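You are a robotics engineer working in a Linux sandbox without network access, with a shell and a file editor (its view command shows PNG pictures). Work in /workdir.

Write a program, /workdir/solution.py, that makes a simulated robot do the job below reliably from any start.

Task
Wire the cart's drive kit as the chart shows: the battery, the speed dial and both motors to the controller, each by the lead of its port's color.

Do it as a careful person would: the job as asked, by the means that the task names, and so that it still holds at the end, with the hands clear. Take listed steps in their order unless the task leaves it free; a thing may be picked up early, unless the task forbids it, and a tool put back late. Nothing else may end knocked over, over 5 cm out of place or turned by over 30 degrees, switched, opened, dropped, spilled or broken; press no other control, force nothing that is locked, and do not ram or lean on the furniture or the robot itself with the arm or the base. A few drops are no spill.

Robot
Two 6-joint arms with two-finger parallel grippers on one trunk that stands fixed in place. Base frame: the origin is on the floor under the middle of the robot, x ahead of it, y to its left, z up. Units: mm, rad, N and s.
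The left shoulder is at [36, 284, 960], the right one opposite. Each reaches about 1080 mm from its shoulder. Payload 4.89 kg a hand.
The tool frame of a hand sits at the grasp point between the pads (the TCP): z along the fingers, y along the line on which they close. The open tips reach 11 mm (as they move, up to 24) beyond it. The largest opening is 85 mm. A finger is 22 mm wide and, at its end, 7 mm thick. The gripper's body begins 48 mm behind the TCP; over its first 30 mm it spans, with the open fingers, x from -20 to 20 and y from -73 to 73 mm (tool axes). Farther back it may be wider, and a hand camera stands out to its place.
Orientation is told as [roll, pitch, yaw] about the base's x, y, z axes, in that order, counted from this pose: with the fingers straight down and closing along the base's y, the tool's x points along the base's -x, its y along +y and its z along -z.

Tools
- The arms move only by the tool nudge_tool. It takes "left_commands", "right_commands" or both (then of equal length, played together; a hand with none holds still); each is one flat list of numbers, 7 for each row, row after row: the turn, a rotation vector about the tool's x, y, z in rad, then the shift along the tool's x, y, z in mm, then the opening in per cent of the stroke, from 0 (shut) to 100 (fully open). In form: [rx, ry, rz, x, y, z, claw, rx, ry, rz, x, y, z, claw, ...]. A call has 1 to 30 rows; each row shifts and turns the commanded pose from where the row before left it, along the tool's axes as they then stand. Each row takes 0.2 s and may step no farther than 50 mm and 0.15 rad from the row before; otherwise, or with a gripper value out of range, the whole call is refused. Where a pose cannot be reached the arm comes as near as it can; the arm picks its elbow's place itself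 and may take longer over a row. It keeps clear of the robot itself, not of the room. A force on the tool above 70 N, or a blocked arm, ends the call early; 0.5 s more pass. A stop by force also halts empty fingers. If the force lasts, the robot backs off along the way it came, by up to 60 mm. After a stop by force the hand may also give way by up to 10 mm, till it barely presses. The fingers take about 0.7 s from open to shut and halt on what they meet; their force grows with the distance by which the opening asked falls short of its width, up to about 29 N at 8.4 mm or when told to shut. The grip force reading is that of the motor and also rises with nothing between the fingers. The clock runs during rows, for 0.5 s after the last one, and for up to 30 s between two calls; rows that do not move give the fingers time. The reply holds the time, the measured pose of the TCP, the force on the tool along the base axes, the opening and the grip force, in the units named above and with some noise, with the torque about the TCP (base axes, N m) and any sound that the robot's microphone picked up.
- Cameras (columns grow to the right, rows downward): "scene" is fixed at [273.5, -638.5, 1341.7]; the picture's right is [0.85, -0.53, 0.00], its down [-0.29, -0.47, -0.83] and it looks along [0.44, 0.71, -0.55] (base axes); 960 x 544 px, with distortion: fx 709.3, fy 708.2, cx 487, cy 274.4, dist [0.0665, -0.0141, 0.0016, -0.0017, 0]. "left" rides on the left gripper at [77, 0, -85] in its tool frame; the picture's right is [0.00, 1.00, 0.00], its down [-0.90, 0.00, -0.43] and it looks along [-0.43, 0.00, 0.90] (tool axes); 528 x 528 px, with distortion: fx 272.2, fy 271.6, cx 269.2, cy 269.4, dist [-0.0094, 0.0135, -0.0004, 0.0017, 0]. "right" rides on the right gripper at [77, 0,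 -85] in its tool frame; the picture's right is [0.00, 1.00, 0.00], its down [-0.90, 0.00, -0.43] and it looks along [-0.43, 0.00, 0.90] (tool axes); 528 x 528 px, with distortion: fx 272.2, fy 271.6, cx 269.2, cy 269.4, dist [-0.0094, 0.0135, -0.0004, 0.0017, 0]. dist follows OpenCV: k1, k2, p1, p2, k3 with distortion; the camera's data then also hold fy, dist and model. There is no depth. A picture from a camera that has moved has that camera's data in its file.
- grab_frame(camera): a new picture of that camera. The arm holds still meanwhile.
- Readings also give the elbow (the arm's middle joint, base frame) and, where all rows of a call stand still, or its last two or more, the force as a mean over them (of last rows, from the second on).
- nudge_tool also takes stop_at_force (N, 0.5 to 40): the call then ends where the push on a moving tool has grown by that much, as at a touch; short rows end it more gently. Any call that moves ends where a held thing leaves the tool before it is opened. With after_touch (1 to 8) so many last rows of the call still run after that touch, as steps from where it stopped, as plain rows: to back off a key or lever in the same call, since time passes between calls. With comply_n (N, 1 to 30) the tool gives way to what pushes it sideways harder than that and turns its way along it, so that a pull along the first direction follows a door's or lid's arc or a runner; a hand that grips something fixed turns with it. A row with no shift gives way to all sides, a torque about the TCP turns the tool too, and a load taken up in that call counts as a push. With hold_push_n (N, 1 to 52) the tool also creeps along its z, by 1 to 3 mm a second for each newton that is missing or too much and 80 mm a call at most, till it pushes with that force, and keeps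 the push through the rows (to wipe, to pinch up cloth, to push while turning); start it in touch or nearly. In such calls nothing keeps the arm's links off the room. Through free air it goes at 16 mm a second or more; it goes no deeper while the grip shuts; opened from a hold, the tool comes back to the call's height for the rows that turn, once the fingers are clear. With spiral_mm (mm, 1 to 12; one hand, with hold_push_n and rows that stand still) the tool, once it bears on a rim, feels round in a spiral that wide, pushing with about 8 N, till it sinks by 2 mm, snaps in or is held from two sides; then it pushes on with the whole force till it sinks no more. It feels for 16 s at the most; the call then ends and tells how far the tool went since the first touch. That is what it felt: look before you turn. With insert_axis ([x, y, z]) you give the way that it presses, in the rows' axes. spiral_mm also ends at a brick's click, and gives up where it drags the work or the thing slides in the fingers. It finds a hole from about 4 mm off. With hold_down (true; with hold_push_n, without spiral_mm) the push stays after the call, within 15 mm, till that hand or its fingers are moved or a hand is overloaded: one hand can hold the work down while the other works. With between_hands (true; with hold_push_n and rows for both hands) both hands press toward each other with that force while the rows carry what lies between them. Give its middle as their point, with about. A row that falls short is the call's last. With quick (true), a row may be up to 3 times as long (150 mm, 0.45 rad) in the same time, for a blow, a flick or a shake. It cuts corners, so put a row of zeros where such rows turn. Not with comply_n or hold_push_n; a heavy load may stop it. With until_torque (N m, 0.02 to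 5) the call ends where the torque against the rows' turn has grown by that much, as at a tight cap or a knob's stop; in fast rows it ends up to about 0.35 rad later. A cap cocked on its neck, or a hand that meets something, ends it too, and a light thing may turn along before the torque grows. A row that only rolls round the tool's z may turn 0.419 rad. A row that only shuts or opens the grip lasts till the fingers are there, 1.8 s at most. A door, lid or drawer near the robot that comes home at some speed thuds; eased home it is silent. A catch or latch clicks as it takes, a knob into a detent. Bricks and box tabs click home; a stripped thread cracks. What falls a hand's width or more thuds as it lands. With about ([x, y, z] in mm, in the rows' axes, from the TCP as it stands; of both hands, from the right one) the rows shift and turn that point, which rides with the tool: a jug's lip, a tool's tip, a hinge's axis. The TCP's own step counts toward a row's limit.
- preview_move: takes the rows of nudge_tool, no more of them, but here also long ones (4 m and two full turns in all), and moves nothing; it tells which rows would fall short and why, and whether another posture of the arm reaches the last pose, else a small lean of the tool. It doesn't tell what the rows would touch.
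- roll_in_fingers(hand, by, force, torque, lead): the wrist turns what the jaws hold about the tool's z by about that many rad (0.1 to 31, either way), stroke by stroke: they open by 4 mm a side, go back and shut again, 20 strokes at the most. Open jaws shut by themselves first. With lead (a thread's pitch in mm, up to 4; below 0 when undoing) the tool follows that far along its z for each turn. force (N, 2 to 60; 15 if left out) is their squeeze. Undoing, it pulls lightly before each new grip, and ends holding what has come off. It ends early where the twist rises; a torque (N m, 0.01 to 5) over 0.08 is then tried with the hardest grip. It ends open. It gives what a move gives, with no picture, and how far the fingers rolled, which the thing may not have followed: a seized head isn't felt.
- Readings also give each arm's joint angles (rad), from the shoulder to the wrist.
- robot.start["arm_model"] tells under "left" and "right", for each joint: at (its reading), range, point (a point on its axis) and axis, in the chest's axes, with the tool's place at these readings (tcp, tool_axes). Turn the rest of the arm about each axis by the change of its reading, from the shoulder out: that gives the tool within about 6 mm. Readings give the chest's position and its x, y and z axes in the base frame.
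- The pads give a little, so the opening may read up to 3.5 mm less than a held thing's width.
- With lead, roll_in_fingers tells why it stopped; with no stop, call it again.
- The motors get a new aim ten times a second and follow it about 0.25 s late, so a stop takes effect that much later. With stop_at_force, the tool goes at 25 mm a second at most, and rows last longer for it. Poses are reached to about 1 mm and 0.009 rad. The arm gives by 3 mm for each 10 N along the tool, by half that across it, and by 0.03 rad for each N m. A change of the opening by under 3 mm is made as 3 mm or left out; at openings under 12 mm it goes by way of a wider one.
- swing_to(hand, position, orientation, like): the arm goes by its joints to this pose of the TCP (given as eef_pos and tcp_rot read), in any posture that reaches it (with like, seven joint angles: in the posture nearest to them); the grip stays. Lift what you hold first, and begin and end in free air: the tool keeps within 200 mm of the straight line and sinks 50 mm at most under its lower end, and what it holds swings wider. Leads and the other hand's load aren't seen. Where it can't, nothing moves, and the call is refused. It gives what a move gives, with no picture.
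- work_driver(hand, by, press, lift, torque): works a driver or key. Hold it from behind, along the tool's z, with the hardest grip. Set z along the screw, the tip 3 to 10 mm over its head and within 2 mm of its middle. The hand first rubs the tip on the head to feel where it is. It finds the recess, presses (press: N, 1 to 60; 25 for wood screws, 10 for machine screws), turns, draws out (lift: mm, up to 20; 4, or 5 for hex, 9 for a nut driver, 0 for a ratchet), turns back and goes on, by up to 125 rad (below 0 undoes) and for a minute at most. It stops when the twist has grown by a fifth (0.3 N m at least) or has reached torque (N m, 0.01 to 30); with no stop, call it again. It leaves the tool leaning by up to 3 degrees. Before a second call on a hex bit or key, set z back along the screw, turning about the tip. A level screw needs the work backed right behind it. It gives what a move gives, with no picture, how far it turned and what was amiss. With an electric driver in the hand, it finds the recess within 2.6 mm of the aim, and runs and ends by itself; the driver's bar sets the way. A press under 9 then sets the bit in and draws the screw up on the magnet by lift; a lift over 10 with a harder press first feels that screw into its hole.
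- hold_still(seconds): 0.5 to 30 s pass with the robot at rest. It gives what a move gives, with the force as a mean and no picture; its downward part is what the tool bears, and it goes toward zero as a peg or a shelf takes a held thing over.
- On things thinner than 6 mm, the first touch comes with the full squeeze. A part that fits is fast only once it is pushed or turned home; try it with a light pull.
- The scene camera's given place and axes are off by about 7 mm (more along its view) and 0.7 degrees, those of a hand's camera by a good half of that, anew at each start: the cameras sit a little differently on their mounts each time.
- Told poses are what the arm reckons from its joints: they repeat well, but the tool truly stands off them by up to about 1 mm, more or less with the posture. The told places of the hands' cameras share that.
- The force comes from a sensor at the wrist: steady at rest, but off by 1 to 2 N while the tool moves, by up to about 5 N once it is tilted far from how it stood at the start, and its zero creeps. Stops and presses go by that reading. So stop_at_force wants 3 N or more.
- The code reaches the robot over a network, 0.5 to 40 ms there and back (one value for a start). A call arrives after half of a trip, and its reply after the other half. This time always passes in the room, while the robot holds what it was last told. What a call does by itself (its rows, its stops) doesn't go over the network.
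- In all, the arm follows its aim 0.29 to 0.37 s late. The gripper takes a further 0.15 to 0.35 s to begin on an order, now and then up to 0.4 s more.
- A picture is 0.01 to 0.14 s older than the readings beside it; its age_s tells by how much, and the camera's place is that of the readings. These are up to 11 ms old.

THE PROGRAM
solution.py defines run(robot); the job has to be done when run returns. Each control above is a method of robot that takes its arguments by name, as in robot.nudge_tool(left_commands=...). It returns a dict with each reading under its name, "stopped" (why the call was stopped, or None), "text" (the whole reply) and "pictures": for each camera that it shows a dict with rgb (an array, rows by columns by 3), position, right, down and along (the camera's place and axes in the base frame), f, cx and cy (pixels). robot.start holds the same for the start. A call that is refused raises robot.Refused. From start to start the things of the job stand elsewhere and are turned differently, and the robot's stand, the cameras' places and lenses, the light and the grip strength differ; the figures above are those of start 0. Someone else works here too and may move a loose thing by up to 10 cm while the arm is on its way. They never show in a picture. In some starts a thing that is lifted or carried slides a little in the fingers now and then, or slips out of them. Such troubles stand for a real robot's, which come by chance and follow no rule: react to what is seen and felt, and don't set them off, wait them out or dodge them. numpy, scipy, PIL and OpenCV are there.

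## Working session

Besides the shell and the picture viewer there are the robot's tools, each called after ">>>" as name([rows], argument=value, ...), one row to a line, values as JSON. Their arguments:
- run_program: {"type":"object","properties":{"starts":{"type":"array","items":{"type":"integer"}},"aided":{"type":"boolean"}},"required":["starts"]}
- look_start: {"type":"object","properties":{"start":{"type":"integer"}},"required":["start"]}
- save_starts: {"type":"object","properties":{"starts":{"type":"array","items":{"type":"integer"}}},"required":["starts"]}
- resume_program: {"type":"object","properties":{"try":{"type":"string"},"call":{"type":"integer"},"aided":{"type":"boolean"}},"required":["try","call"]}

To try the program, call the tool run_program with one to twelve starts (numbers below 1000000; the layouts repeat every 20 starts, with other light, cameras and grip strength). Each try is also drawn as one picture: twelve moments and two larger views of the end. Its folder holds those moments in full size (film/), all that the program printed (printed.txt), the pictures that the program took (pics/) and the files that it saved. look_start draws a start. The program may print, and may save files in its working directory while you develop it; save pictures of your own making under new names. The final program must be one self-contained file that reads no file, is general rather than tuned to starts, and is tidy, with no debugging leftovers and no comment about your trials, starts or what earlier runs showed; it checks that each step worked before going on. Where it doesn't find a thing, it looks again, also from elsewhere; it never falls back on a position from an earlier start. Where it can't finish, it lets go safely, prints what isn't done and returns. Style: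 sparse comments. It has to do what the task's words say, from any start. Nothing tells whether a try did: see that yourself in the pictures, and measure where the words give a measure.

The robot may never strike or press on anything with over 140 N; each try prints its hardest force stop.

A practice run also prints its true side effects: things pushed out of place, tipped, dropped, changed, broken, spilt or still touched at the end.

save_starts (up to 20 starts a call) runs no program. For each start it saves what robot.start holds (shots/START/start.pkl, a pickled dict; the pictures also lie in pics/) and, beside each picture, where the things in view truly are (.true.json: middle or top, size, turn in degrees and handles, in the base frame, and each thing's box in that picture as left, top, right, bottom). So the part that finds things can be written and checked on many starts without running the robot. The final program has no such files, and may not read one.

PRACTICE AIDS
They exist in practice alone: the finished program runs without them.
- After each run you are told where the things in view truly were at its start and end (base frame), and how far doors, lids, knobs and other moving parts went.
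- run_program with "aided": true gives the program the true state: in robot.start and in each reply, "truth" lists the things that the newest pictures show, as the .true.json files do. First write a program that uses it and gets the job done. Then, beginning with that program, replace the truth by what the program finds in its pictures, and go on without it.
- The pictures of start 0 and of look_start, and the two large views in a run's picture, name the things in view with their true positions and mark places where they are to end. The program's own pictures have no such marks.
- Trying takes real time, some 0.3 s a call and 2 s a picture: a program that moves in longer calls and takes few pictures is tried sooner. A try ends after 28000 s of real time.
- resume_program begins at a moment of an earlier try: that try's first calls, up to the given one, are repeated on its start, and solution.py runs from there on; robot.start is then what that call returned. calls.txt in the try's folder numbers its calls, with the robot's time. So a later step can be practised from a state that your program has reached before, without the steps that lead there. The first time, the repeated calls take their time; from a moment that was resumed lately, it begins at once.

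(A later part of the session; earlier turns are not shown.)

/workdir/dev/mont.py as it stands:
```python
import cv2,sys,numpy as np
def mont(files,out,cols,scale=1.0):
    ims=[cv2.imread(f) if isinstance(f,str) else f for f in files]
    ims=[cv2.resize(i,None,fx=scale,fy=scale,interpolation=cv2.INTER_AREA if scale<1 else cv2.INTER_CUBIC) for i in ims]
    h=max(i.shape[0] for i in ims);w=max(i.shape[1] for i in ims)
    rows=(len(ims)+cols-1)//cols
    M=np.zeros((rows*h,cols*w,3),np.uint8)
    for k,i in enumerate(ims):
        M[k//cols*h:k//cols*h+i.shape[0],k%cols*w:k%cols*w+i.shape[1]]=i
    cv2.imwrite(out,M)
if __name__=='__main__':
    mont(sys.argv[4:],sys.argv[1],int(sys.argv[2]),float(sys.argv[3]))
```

View /workdir/v/a.jpg

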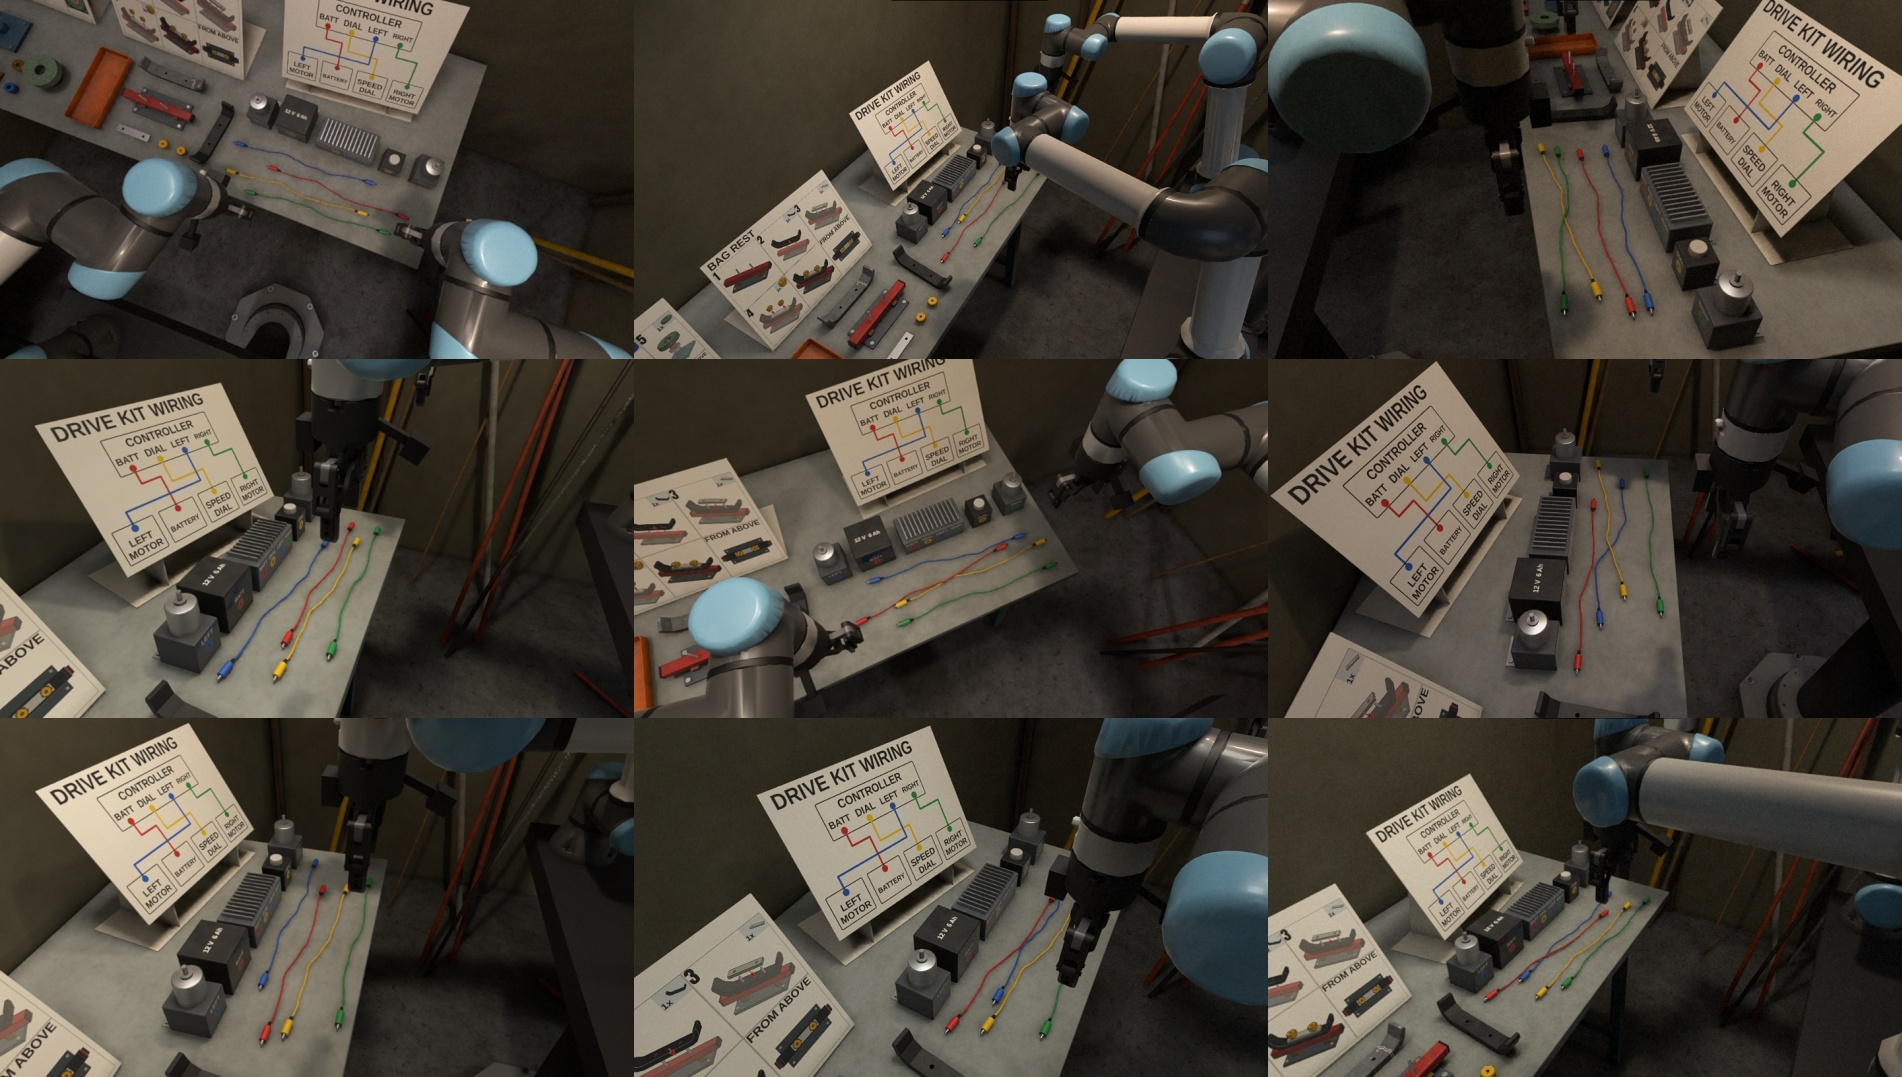

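View /workdir/v/b.jpg

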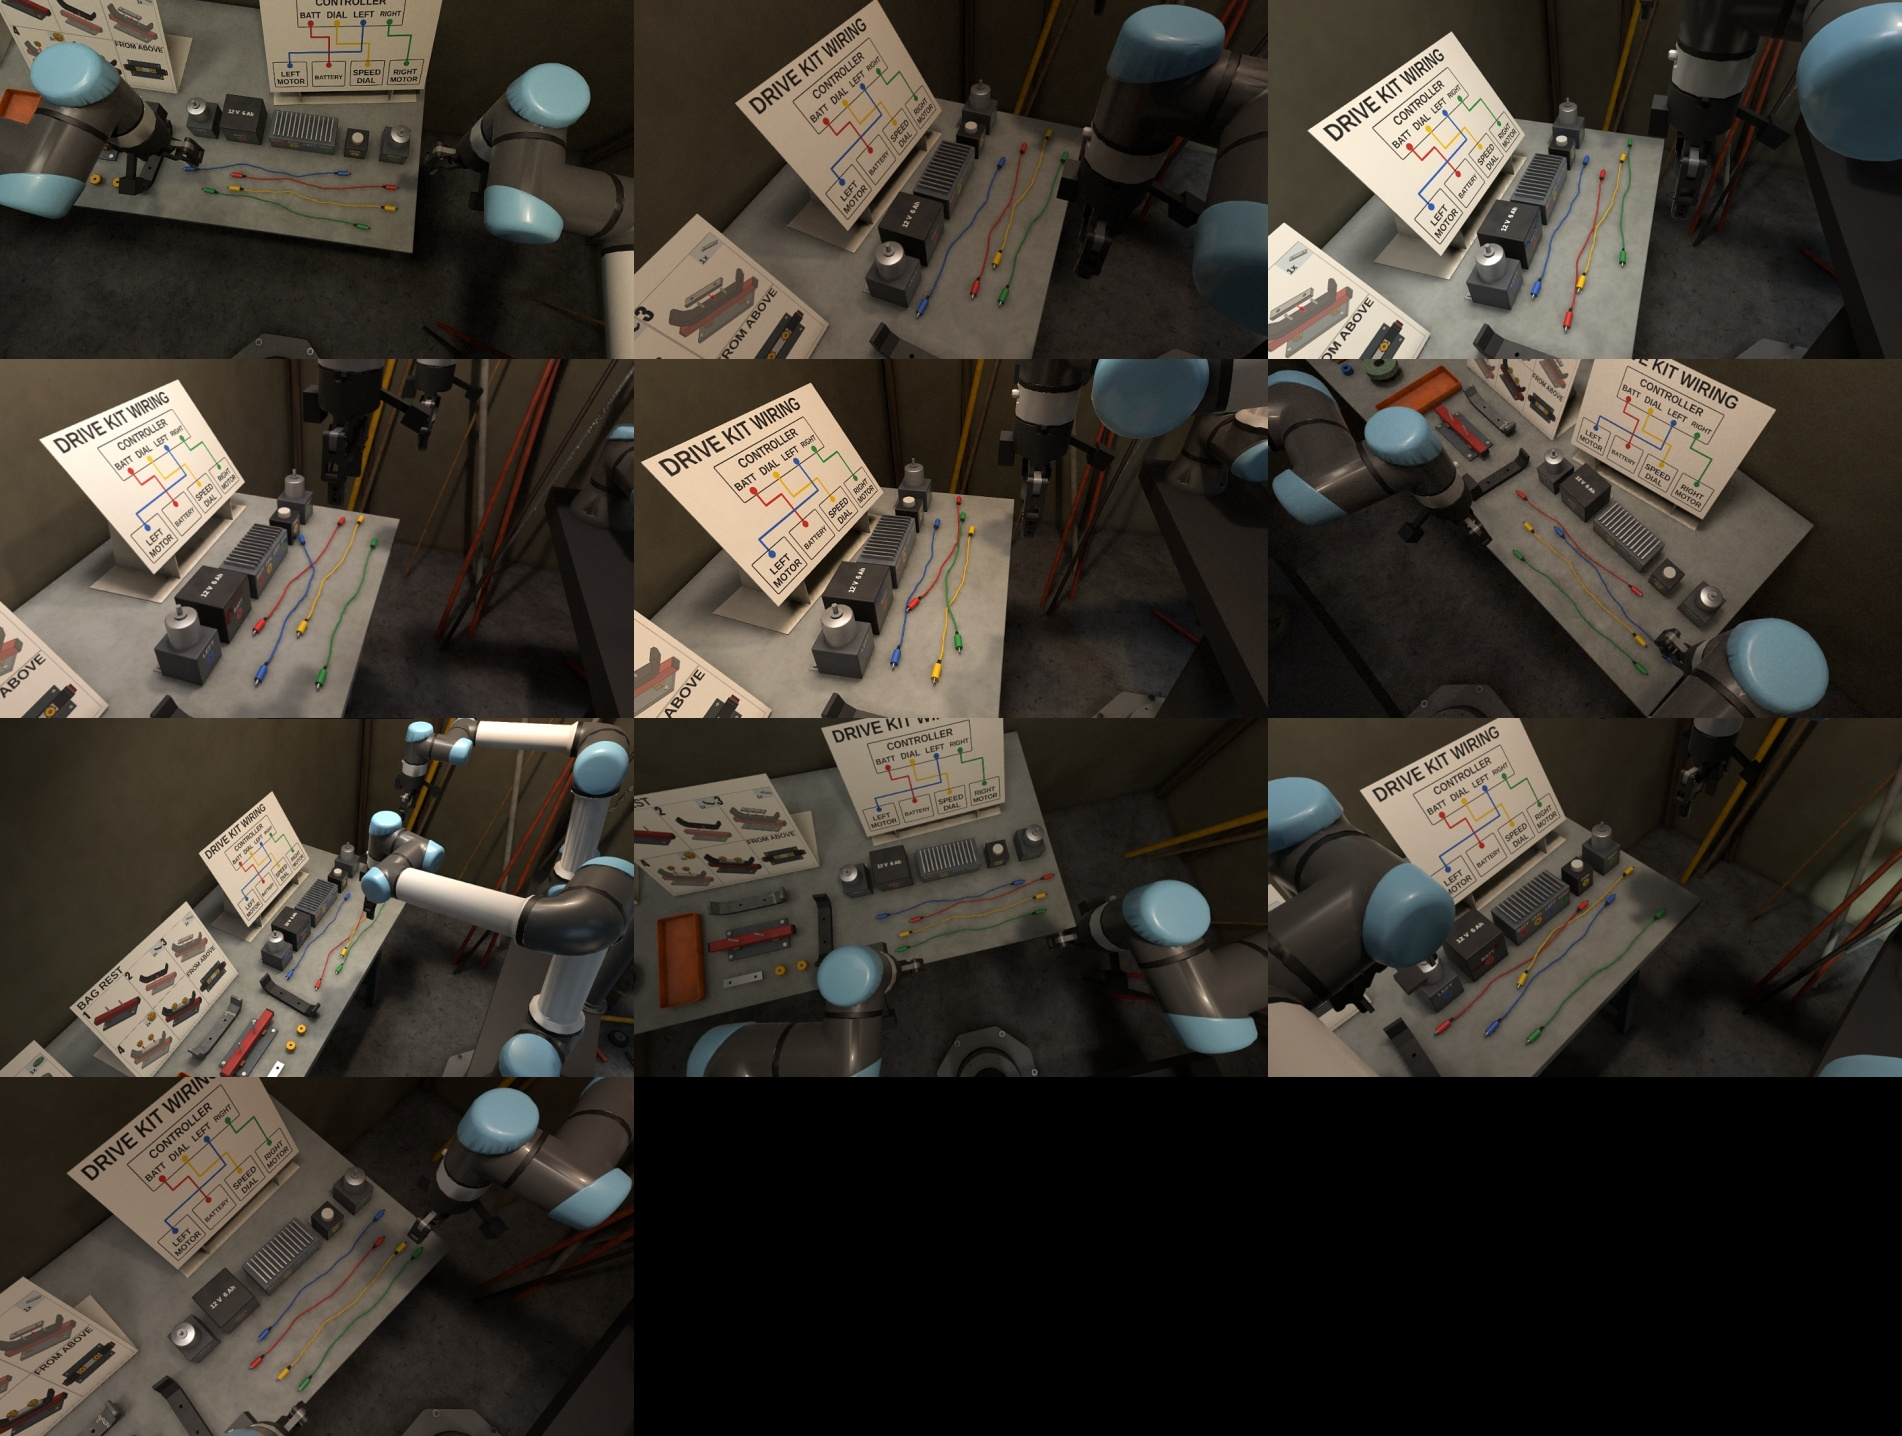

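```bash
cd /workdir; cat > dev/base.py <<'E'
import numpy as np, cv2, pickle
from scipy.spatial.transform import Rotation as Rot
R0=np.diag([-1.,1.,-1.])
def ori(yaw,tilt,roll=0.):
    return Rot.from_euler('xyz',[roll,-tilt,yaw]).as_matrix()@R0
class Arm:
    def __init__(s,robot,side,st):
        s.robot,s.side,s.st=robot,side,st; s.claw=100.
    @property
    def p(s): return np.array(s.st['r'][s.side+'_eef_pos'],float)
    @property
    def R(s): return Rot.from_euler('xyz',s.st['r'][s.side+'_tcp_rot']).as_matrix()@R0
    @property
    def F(s): return np.array(s.st['r'][s.side+'_ft_force'],float)
    @property
    def gap(s): return s.st['r'][s.side+'_finger_gap']
    def rows(s,p,R,step=45.,turn=.14,claw=None):
        p0,R0_=s.p,s.R
        rv=Rot.from_matrix(R0_.T@R).as_rotvec()
        n=max(1,int(np.ceil(max(np.linalg.norm(p-p0)/step,np.linalg.norm(rv)/turn))))
        out=[]
        for i in range(n):
            Ri=R0_@Rot.from_rotvec(rv*i/n).as_matrix()
            out.append([*(rv/n),*(Ri.T@(p-p0)/n),s.claw if claw is None else claw])
        return out
    def send(s,rows,**kw):
        for i in range(0,len(rows),30):
            r=s.robot.nudge_tool(**{s.side+'_commands':[float(x) for row in rows[i:i+30] for x in row]},**kw)
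            s.st['r']=r
            if r['stopped']: print('STOP',r['stopped']); break
        s.claw=rows[-1][6]
        return r
    def go(s,p,R=None,step=45.,turn=.14,claw=None,**kw):
        p=np.array(p,float); R=s.R if R is None else R
        r=s.send(s.rows(p,R,step,turn,claw),**kw)
        print(s.side,'go',p.round(1),'err',(s.p-p).round(1),Rot.from_matrix(R.T@s.R).as_rotvec().round(3),'F',s.F,'t',r['time'],list(r.get('pictures',{})))
        return r
    def grip(s,claw):
        return s.send([[0,0,0,0,0,0,claw]])
    def look(s):
        r=s.robot.grab_frame(camera=s.side)
        return r
E
cat dev/base.py > solution.py; cat >> solution.py <<'E'
def run(robot):
    st={'r':robot.start}
    L,Rr=Arm(robot,'left',st),Arm(robot,'right',st)
    d=np.radians
    r=L.go([560,420,1050],ori(0,0))
    print(r['text'])
    r=Rr.go([700,-100,930],ori(0,0)); r=Rr.look(); print(r['text'], r.keys())
    Rr.go([700,-100,850],ori(0,d(30))); Rr.look()
    Rr.go([760,-50,800],ori(0,d(30))); Rr.look()
    Rr.go([760,-200,800],ori(0,d(30))); Rr.look()
    Rr.go([760,-200,900],ori(0,d(30)))
    Rr.go([760,150,900],ori(0,d(30)))
    Rr.go([760,150,800],ori(0,d(30))); Rr.look()
    Rr.go([760,150,900],ori(0,d(30)))
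    Rr.go([598,-215,850],ori(d(-90),d(25))); Rr.look()
    Rr.go([598,-215,790],ori(d(-90),d(25))); Rr.look()
    robot.grab_frame(camera='scene')
E
```

```text
(no output)
```

>>> run_program(starts=[0])

```text
start 0: the program ran to its end; ended at 19 s after 19 calls; force stops 0; side effects: none; picture: runs/002_start0/film.png
truly, at the start (base frame, mm): red lead middle [687.0, -74.0, 745.0]; red plug middle [744.0, 127.0, 747.0], turned 155.0 degrees; red plug middle [680.0, -284.0, 746.0], turned 1.0 degrees; yellow lead middle [717.0, 83.0, 743.0]; yellow plug middle [727.0, 294.0, 747.0], turned -3.0 degrees; yellow plug middle [706.0, -129.0, 747.0], turned -3.0 degrees; blue lead middle [685.0, -10.0, 743.0]; blue plug middle [671.0, 201.0, 747.0], turned 2.0 degrees; blue plug middle [697.0, -222.0, 747.0], turned -2.0 degrees; green lead middle [596.0, -3.0, 743.0]; green plug middle [590.0, 208.0, 746.0], turned 1.0 degrees; green plug middle [598.0, -215.0, 746.0], turned -179.0 degrees; new bag bracket middle [710.0, 385.0, 765.0], turned -6.0 degrees; star knob middle [625.0, 460.0, 749.0], turned -90.0 degrees
truly, at the end (base frame, mm): red lead middle [687.0, -74.0, 745.0]; red plug middle [744.0, 127.0, 747.0], turned 155.0 degrees; red plug middle [680.0, -284.0, 746.0], turned 1.0 degrees; yellow lead middle [717.0, 83.0, 743.0]; yellow plug middle [727.0, 294.0, 747.0], turned -3.0 degrees; yellow plug middle [706.0, -129.0, 747.0], turned -3.0 degrees; blue lead middle [685.0, -10.0, 743.0]; blue plug middle [671.0, 201.0, 747.0], turned 2.0 degrees; blue plug middle [697.0, -222.0, 747.0], turned -2.0 degrees; green lead middle [596.0, -3.0, 743.0]; green plug middle [590.0, 208.0, 746.0], turned 1.0 degrees;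 green plug middle [598.0, -215.0, 746.0], turned -179.0 degrees; star knob middle [625.0, 460.0, 749.0], turned -90.0 degrees; star knob middle [625.0, 520.0, 749.0], turned -90.0 degrees; new bag bracket middle [710.0, 385.0, 765.0], turned -6.0 degrees; clamp plate middle [625.0, 625.0, 744.0], turned -90.0 degrees
left go [ 560.  420. 1050.] err [-0.2  0.6  0. ] [0.005 0.    0.   ] F [-0.1 -0.2  0.1] t 1.8 []
time: 1.8
left_eef_pos: [559.8, 420.6, 1050.0]
left_tcp_rot: [-0.005, 0.0, 0.0]
left_ft_force: [-0.1, -0.2, 0.1]
left_moment: [0.05, -0.03, 0.0]
left_finger_gap: 85.1
left_gripper_force: 0.0
left_joint angles: [-0.276, 0.002, 0.0, 1.808, 1.808, 1.566, -0.276]
left_elbow: [63.0, 413.9, 1384.9]
right_eef_pos: [697.6, -359.7, 1055.2]
right_tcp_rot: [-0.002, -0.002, 0.0]
right_ft_force: [0.1, -0.1, 0.0]
right_moment: [0.02, 0.01, 0.0]
right_finger_gap: 85.1
right_gripper_force: 0.0
right_joint angles: [-0.115, 0.335, 0.0, 1.401, 1.738, 1.573, -0.115]
right_elbow: [199.0, -429.0, 1360.9]
left joints allow a turn about the tool's z of: [2.793, -3.316]
chest position: [0.2, 0.1, 959.9]
chest axes: [[1.0, 0.0001, 0.0], [-0.0001, 1.0, 0.0], [0.0, 0.0, 1.0]]
right go [ 700. -100.  930.] err [-0.5  0.  -0.3] [0.005 0.    0.001] F [-1.1  0.3  0.6] t 3.9 []
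taken dict_keys(['stopped', 'text', 'taken', 'pictures'])
right go [ 700. -100.  850.] err [0.5 0.2 0.1] [-0.006  0.001  0.002] F [-1.3 -0.1 -0.1] t 5.4 []
right go [760. -50. 800.] err [-0.2 -0.2  0. ] [-0.002  0.004  0.001] F [0.2 0.1 0.7] t 6.7 []
right go [ 760. -200.  800.] err [0.4 0.  0.9] [ 0.001 -0.001 -0.004] F [-0.4  0.3 -0.1] t 8.4 []
right go [ 760. -200.  900.] err [-0.5  0.1 -0.5] [0.004 0.002 0.004] F [-0.3  0.3  0.2] t 9.7 []
right go [760. 150. 900.] err [-0.7 -0.6  0.4] [-0.001  0.002  0.002] F [-0.7  0.   0.6] t 12.0 []
right go [760. 150. 800.] err [-0.3  0.8  0.5] [ 0.    -0.005  0.   ] F [-1.2  0.9  0.5] t 13.3 []
right go [760. 150. 900.] err [ 0.6  0.1 -0.5] [ 0.001  0.004 -0.002] F [-0.5  0.8  0. ] t 14.6 []
right go [ 598. -215.  850.] err [ 0.4 -0.4 -1. ] [-0.006  0.    -0.002] F [-0.1  1.   0.7] t 17.7 []
right go [ 598. -215.  790.] err [ 0.5 -0.1  0.3] [0.005 0.003 0.003] F [-0.1  0.7  1.2] t 18.8 []
```

```bash
cd /workdir; ls -R runs/002_start0; cat runs/002_start0/calls.txt | cut -c1-200; cat runs/002_start0/pics/*.json | head -c 600; python3 dev/mont.py v/a.jpg 2 1.7 $(ls runs/002_start0/pics/*right.png | tail -7 | head -4);  python3 dev/mont.py v/b.jpg 2 1.7 $(ls runs/002_start0/pics/*right.png | tail -3)
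```

```text
runs/002_start0:
calls.txt
film
film.png
pics
printed.txt
solution.py

runs/002_start0/film:
00_0s.png
01_0s.png
02_5s.png
03_5s.png
04_12s.png
05_12s.png
06_18s.png
07_18s.png
08_19s.png
09_19s.png
10_19s.png
11_19s.png

runs/002_start0/pics:
000_left.json
000_left.png
000_right.json
000_right.png
000_scene.json
000_scene.png
003_right.json
003_right.png
006_right.json
006_right.png
008_right.json
008_right.png
010_right.json
010_right.png
015_right.json
015_right.png
019_right.json
019_right.png
021_right.json
021_right.png
022_scene.json
022_scene.png
1 1.8 s nudge_tool
2 3.9 s nudge_tool
3 3.9 s grab_frame
4 5.4 s nudge_tool
5 5.4 s grab_frame
6 6.7 s nudge_tool
7 6.7 s grab_frame
8 8.4 s nudge_tool
9 8.4 s grab_frame
10 9.7 s nudge_tool
11 12.0 s nudge_tool
12 13.3 s nudge_tool
13 13.3 s grab_frame
14 14.6 s nudge_tool
15 17.7 s nudge_tool
16 17.7 s grab_frame
17 18.8 s nudge_tool
18 18.8 s grab_frame
19 18.9 s grab_frame
{"position": [447.1, 200.2, 1139.5], "right": [0.0013, 1.0, 0.0003], "down": [0.9032, -0.0014, 0.4294], "along": [0.4294, -0.0003, -0.9032], "f": 272.2, "cx": 269.2, "cy": 269.4, "fy": 271.6, "dist": [-0.0094, 0.0135, -0.0004, 0.0017, 0], "model": "radial", "age_s": 0.035}{"position": [621.3, -358.2, 1138.9], "right": [0.0016, 1.0, -0.0001], "down": [0.902, -0.0014, 0.4318], "along": [0.4318, -0.0009, -0.902], "f": 272.2, "cx": 269.2, "cy": 269.4, "fy": 271.6, "dist": [-0.0094, 0.0135, -0.0004, 0.0017, 0], "model": "radial", "age_s": 0.027}{"position": [273.5, -638.5, 1341.7], "right": [0.8469
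```

View /workdir/v/a.jpg

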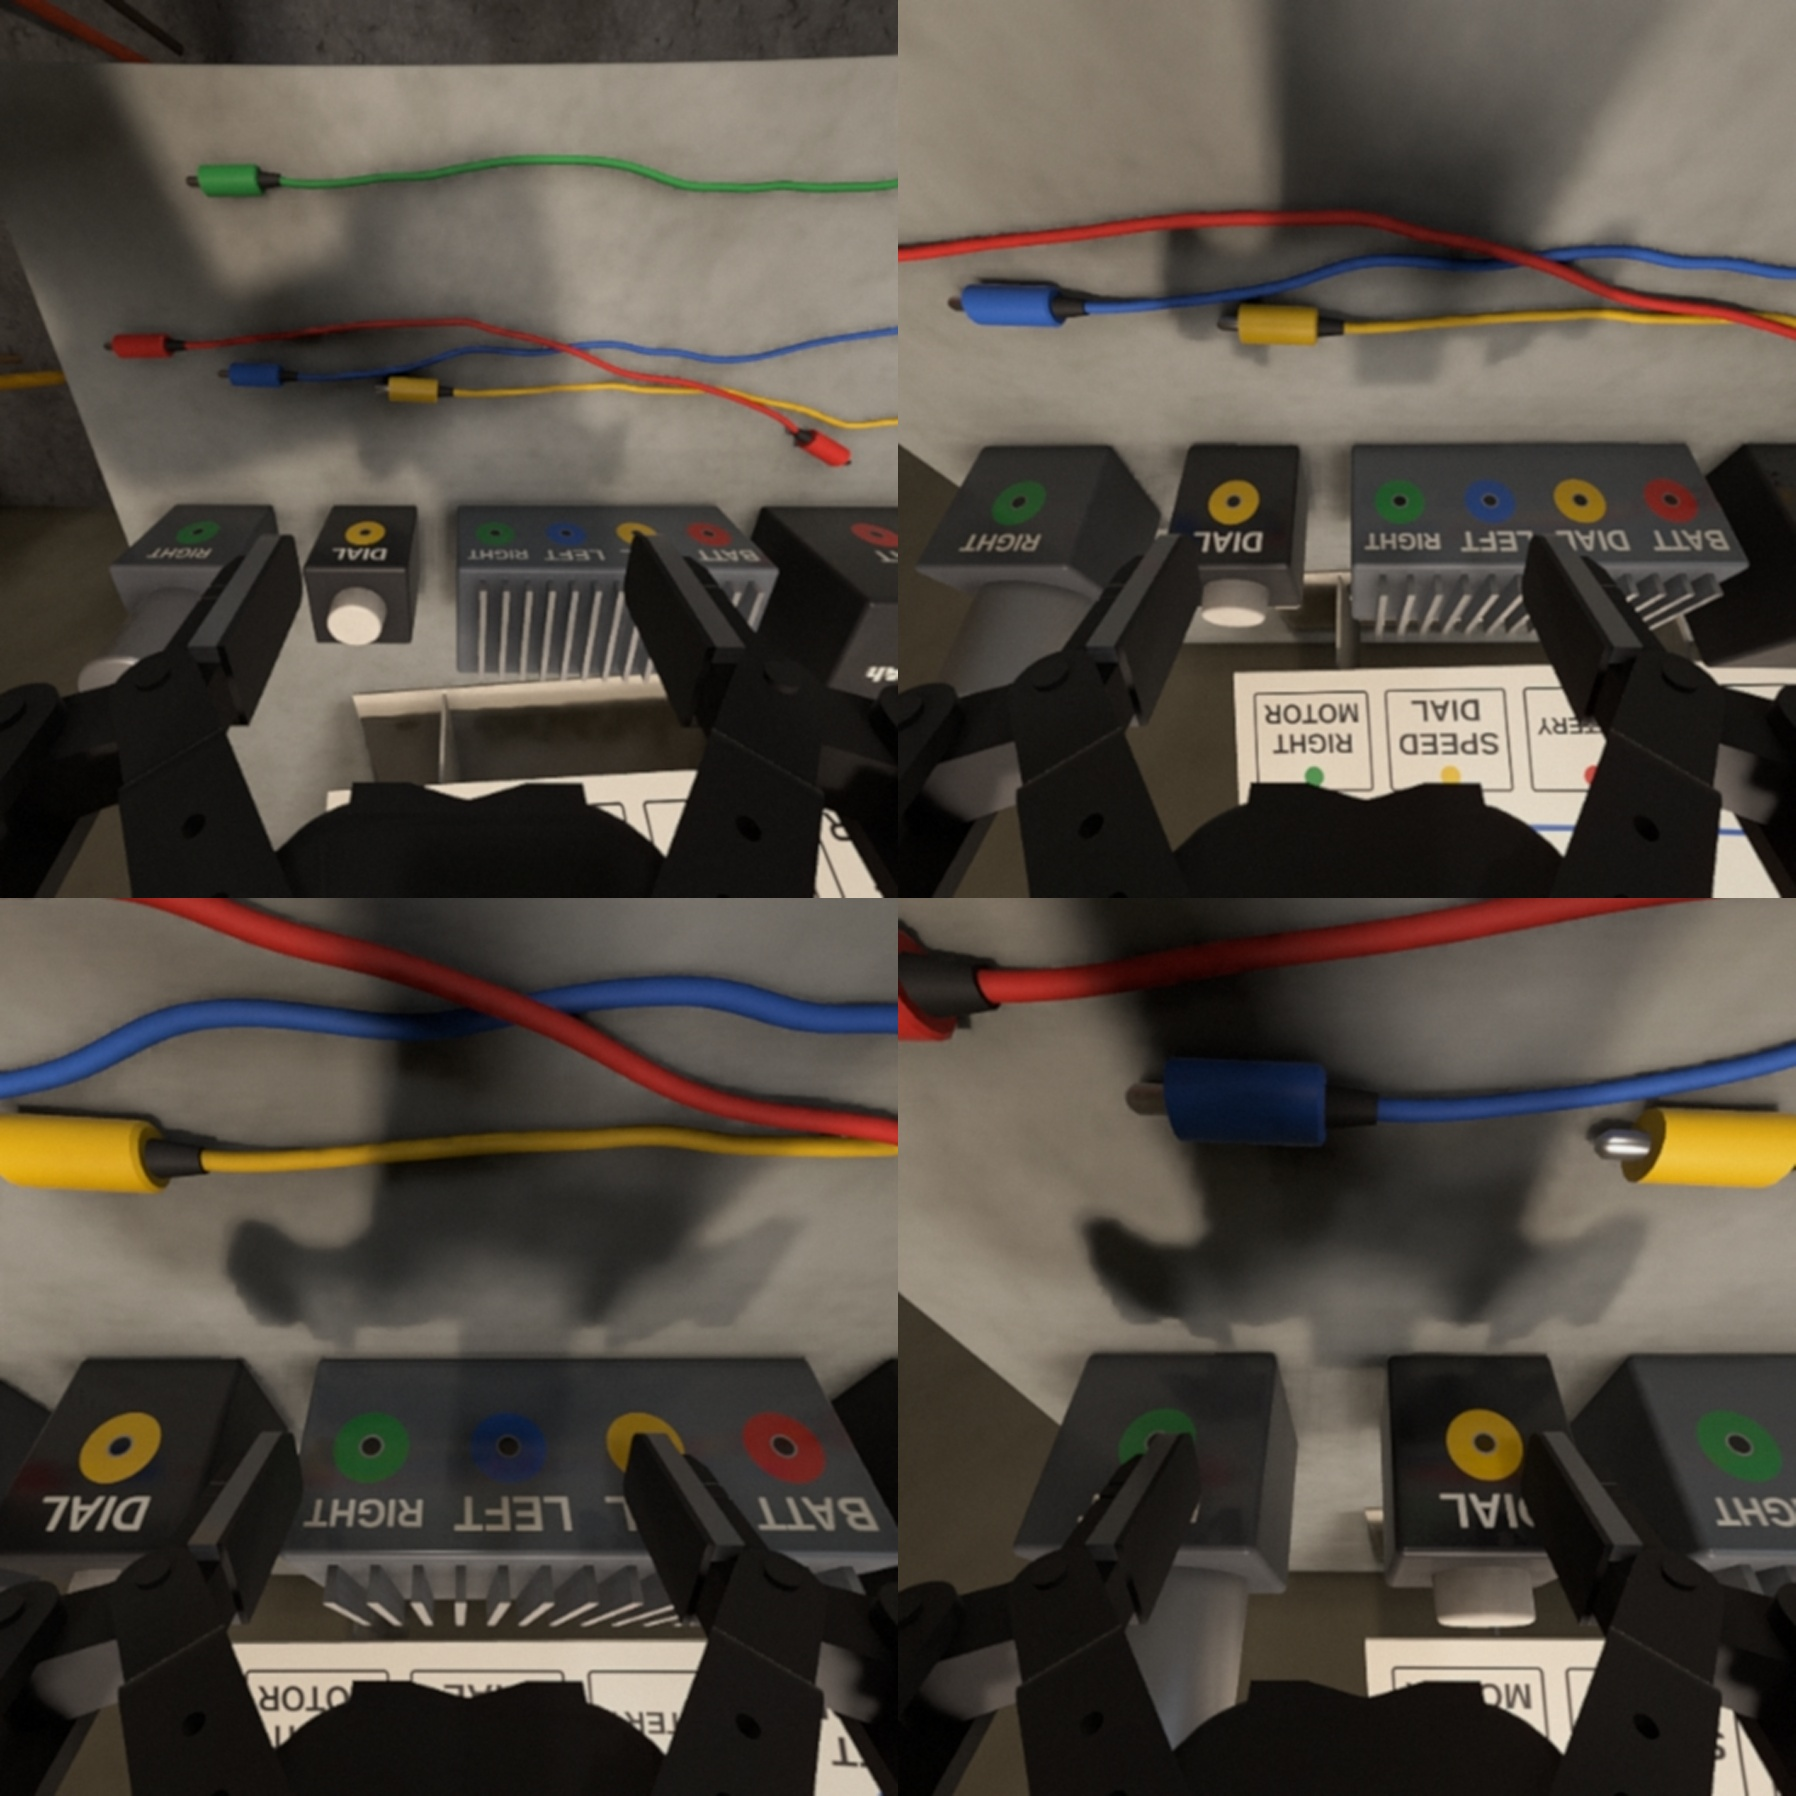

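View /workdir/v/b.jpg

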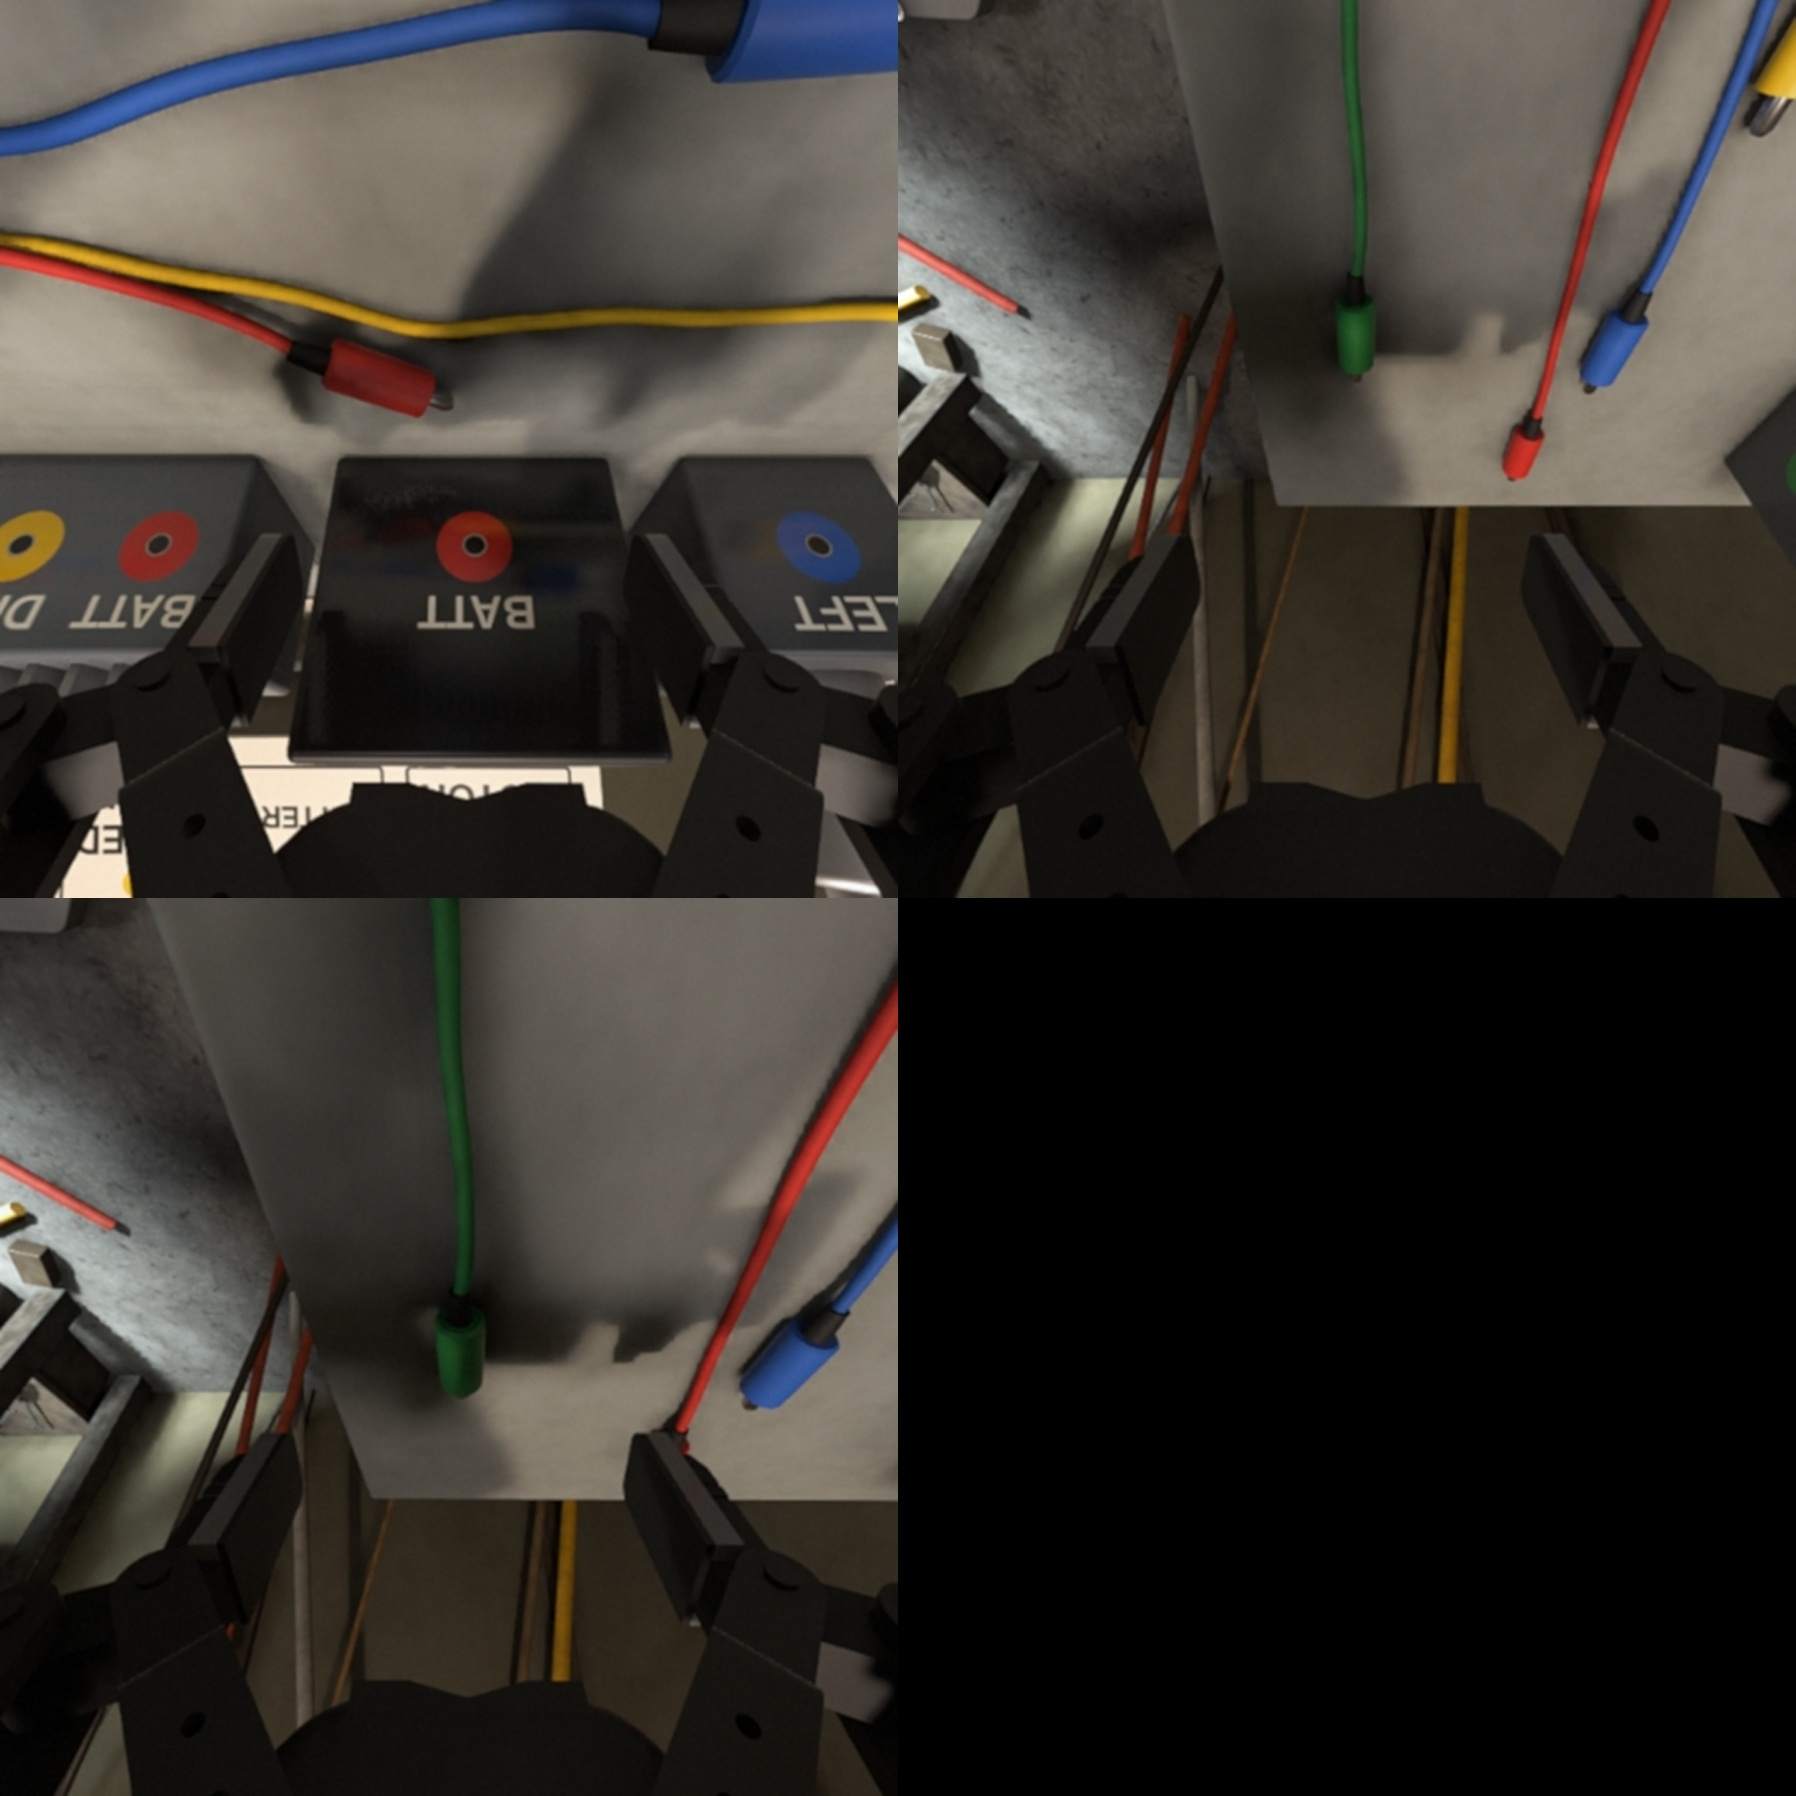

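```bash
cd /workdir; cat > dev/io_.py <<'E'
import json,cv2,numpy as np,glob
def load(f):
    c=json.load(open(f[:-4]+'.json'))
    for k in ('position','right','down','along','dist'): c[k]=np.array(c[k],float)
    c['rgb']=cv2.imread(f)[...,::-1].copy(); return c
def K(c): return np.array([[c['f'],0,c['cx']],[0,c['fy'],c['cy']],[0,0,1]])
def ray(c,uv):
    n=cv2.undistortPoints(np.array(uv,float).reshape(-1,1,2),K(c),c['dist']).reshape(-1,2)
    return n[:,:1]*c['right']+n[:,1:]*c['down']+c['along']
def onplane(c,uv,ax,val):
    d=ray(c,uv); return c['position']+d*((val-c['position'][ax])/d[:,ax])[:,None]
def tri(obs):
    A=np.zeros((3,3));b=np.zeros(3)
    for c,uv in obs:
        d=ray(c,uv)[0];d/=np.linalg.norm(d);M=np.eye(3)-np.outer(d,d);A+=M;b+=M@c['position']
    return np.linalg.solve(A,b)
E
cd dev; python3 - <<'E'
from io_ import *
P='../runs/002_start0/pics/'
c={k:load(P+f'{k:03d}_right.png') for k in (3,6,8,10,15,19,21)}
s=1.7
def q(x,y,col,row): return [((x-898*col)+.5)/s-.5,((y-898*row)+.5)/s-.5]
print('dial',tri([(c[3],q(365,532,0,0)),(c[6],q(1234,501,1,0)),(c[8],q(120,1446,0,1)),(c[10],q(1485,1443,1,1))]))
print('cg',tri([(c[3],q(494,532,0,0)),(c[6],q(1400,501,1,0)),(c[8],q(371,1446,0,1)),(c[10],q(1739,1443,1,1))]))
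print('cb',tri([(c[3],q(566,532,0,0)),(c[6],q(1490,500,1,0)),(c[8],q(508,1446,0,1))]))
print('cr',tri([(c[3],q(708,533,0,0)),(c[6],q(1670,500,1,0)),(c[8],q(783,1446,0,1)),(c[15],q(159,545,0,0))]))
print('mg',tri([(c[3],q(197,531,0,0)),(c[6],q(1019,502,1,0))]))
X=tri([(c[3],q(494,532,0,0)),(c[6],q(1400,501,1,0)),(c[8],q(371,1446,0,1)),(c[10],q(1739,1443,1,1))])[0]
print(onplane(c[15],[q(*a,0,0) for a in [(474,545),(819,545),(436,545),(513,545),(463,545),(486,545),(338,458),(608,458),(290,758),(670,758),(685,458),(866,458),(780,648)]],0,X).round(1))
print(onplane(c[10],[q(*a,1,1) for a in [(1093,1354),(1276,1354),(1015,1552),(1390,1357),(1549,1357),(1385,1552),(1632,1358)]],0,X).round(1))
print(onplane(c[10],[q(*a,1,1) for a in [(1126,1098),(1166,1100),(1326,1104),(1378,1110),(1250,1058),(1250,1143),(1150,1083),(1150,1114),(1450,1098),(1450,1120)]],2,747).round(1))
for k in c: print(k,c[k]['position'],c[k]['along'])
E
cd ..; python3 - <<'E'
import cv2
a=cv2.imread('runs/002_start0/pics/010_right.png');b=cv2.imread('runs/002_start0/pics/008_right.png')
import numpy as np
x=cv2.resize(a[70:190,110:528],None,fx=3,fy=3,interpolation=cv2.INTER_CUBIC);y=cv2.resize(b[260:380,60:478],None,fx=3,fy=3,interpolation=cv2.INTER_CUBIC)
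cv2.imwrite('v/a.png',np.clip((np.vstack([x,y])/255.)**.7*255,0,255).astype('uint8'))
E
```

```text
dial [ 789.09061328 -157.0078464   774.00796673]
cg [788.98867391 -76.52512406 774.22997994]
cb [787.99091873 -32.64563913 774.76602191]
cr [789.81356786  55.65298207 774.06537764]
mg [ 788.14554346 -261.31207907  774.15409436]
[[789.  157.1 774.4]
 [789.  266.5 774.6]
 [789.  145.  774.3]
 [789.  169.5 774.4]
 [789.  153.6 774.3]
 [789.  160.9 774.4]
 [789.  108.9 740.6]
 [789.  205.9 740.9]
 [789.  109.8 831.5]
 [789.  204.6 831.5]
 [789.  233.5 741. ]
 [789.  297.7 741.3]
 [789.  242.  805.6]]
[[ 789.  -293.4  740.7]
 [ 789.  -227.3  740.5]
 [ 789.  -293.4  807.8]
 [ 789.  -186.4  741.7]
 [ 789.  -129.5  741.6]
 [ 789.  -190.5  807.5]
 [ 789.   -99.9  742. ]]
[[ 695.8 -241.5  747. ]
 [ 696.2 -234.2  747. ]
 [ 696.9 -204.4  747. ]
 [ 698.  -194.6  747. ]
 [ 689.  -217.2  747. ]
 [ 704.6 -220.1  747. ]
 [ 693.2 -236.1  747. ]
 [ 698.8 -238.1  747. ]
 [ 695.8 -181.3  747. ]
 [ 699.9 -180.6  747. ]]
3 [ 623.4  -97.9 1013.5] [ 0.4307 -0.0031 -0.9025]
6 [592.4 -98.6 884.2] [ 0.8244  0.0046 -0.566 ]
8 [651.5 -48.8 834.5] [ 0.8221  0.0016 -0.5693]
10 [ 652.1 -198.7  835. ] [ 0.8256  0.0009 -0.5641]
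15 [651.5 152.  834.2] [ 8.275e-01  6.000e-04 -5.616e-01]
19 [ 598.4 -108.8  892.7] [ 0.005  -0.7694 -0.6387]
21 [ 599.8 -108.3  834.1] [-0.007  -0.7678 -0.6406]
```

View /workdir/v/a.png

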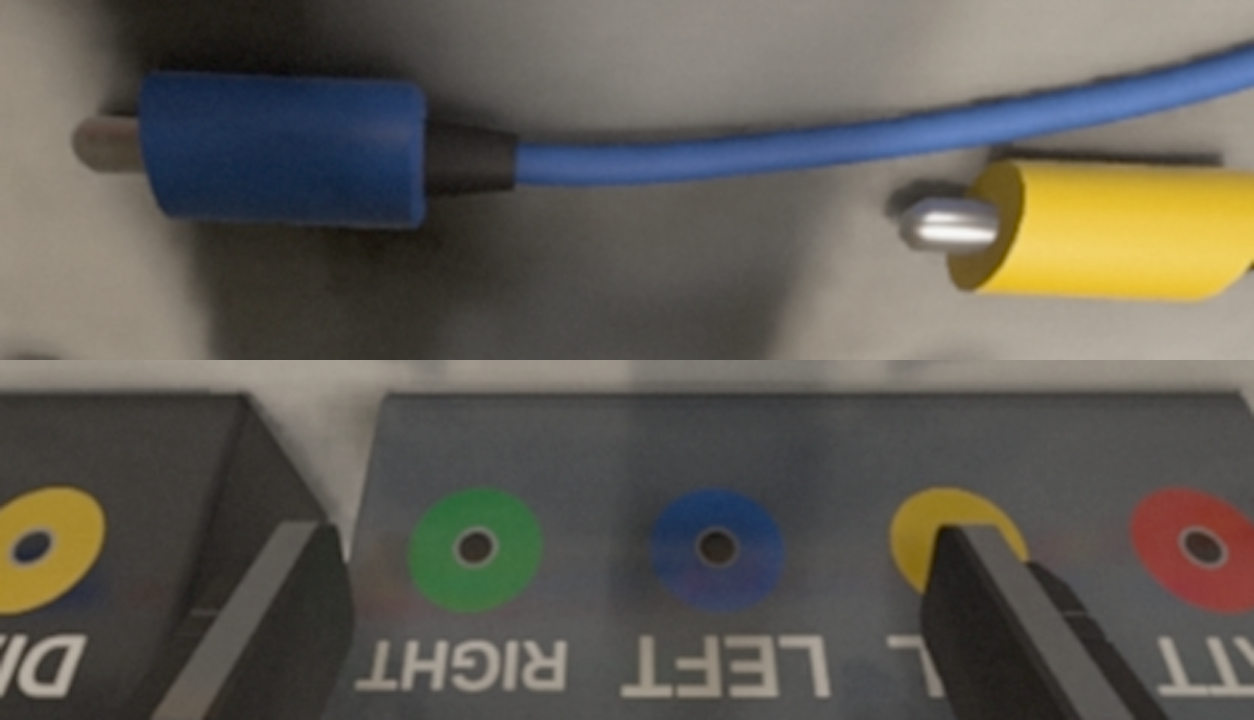

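```bash
cd /workdir; cat dev/base.py > solution.py; cat >> solution.py <<'E'
def show(r,side='right'):
    print('   ',r['time'],r[side+'_eef_pos'],r[side+'_tcp_rot'],'F',r[side+'_ft_force'],r[side+'_moment'],'gap',r[side+'_finger_gap'],r[side+'_gripper_force'],r['stopped'],[l for l in r['text'].split('\n') if not l.startswith(('left','right','chest','time'))])
def run(robot):
    st={'r':robot.start}
    L,A=Arm(robot,'left',st),Arm(robot,'right',st)
    d=np.radians
    L.go([560,420,1050],ori(0,0))
    R=ori(d(-89),d(17))
    c=np.array([598.,-215+3,747])
    p=c-R[:,2]*21
    A.go(p+[0,0,60],R,claw=35); A.look()
    A.go(p+[0,0,8],R); A.look()
    r=A.go(p+[0,0,-6],R,step=2,stop_at_force=4); show(r)
    r=A.go(A.p+[0,0,1.2],R); show(r)
    r=A.grip(0); show(r); A.look()
    r=A.go(A.p+[0,0,50],R); show(r); A.look()
    R=ori(0,d(17))
    port=np.array([789,-261.3,774.3])
    t=port-R[:,2]*21-[17,0,0]
    r=A.go(t+[-60,0,30],R,step=20); show(r); A.look()
    r=A.go(t+[-25,0,0],R,step=20); show(r); A.look()
    r=A.go(t+[-13,0,0],R,step=20); show(r); A.look()
    robot.grab_frame(camera='scene')
    for i in range(1,12):
        r=A.go(t+[-13+1.5*i,0,0],R); show(r)
        if abs(A.F[0])>30: break
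    A.look()
    robot.grab_frame(camera='scene')
    r=A.grip(30); show(r); A.look()
    A.go(A.p+[-20,0,50],R); A.look()
E
```

```text
(no output)
```

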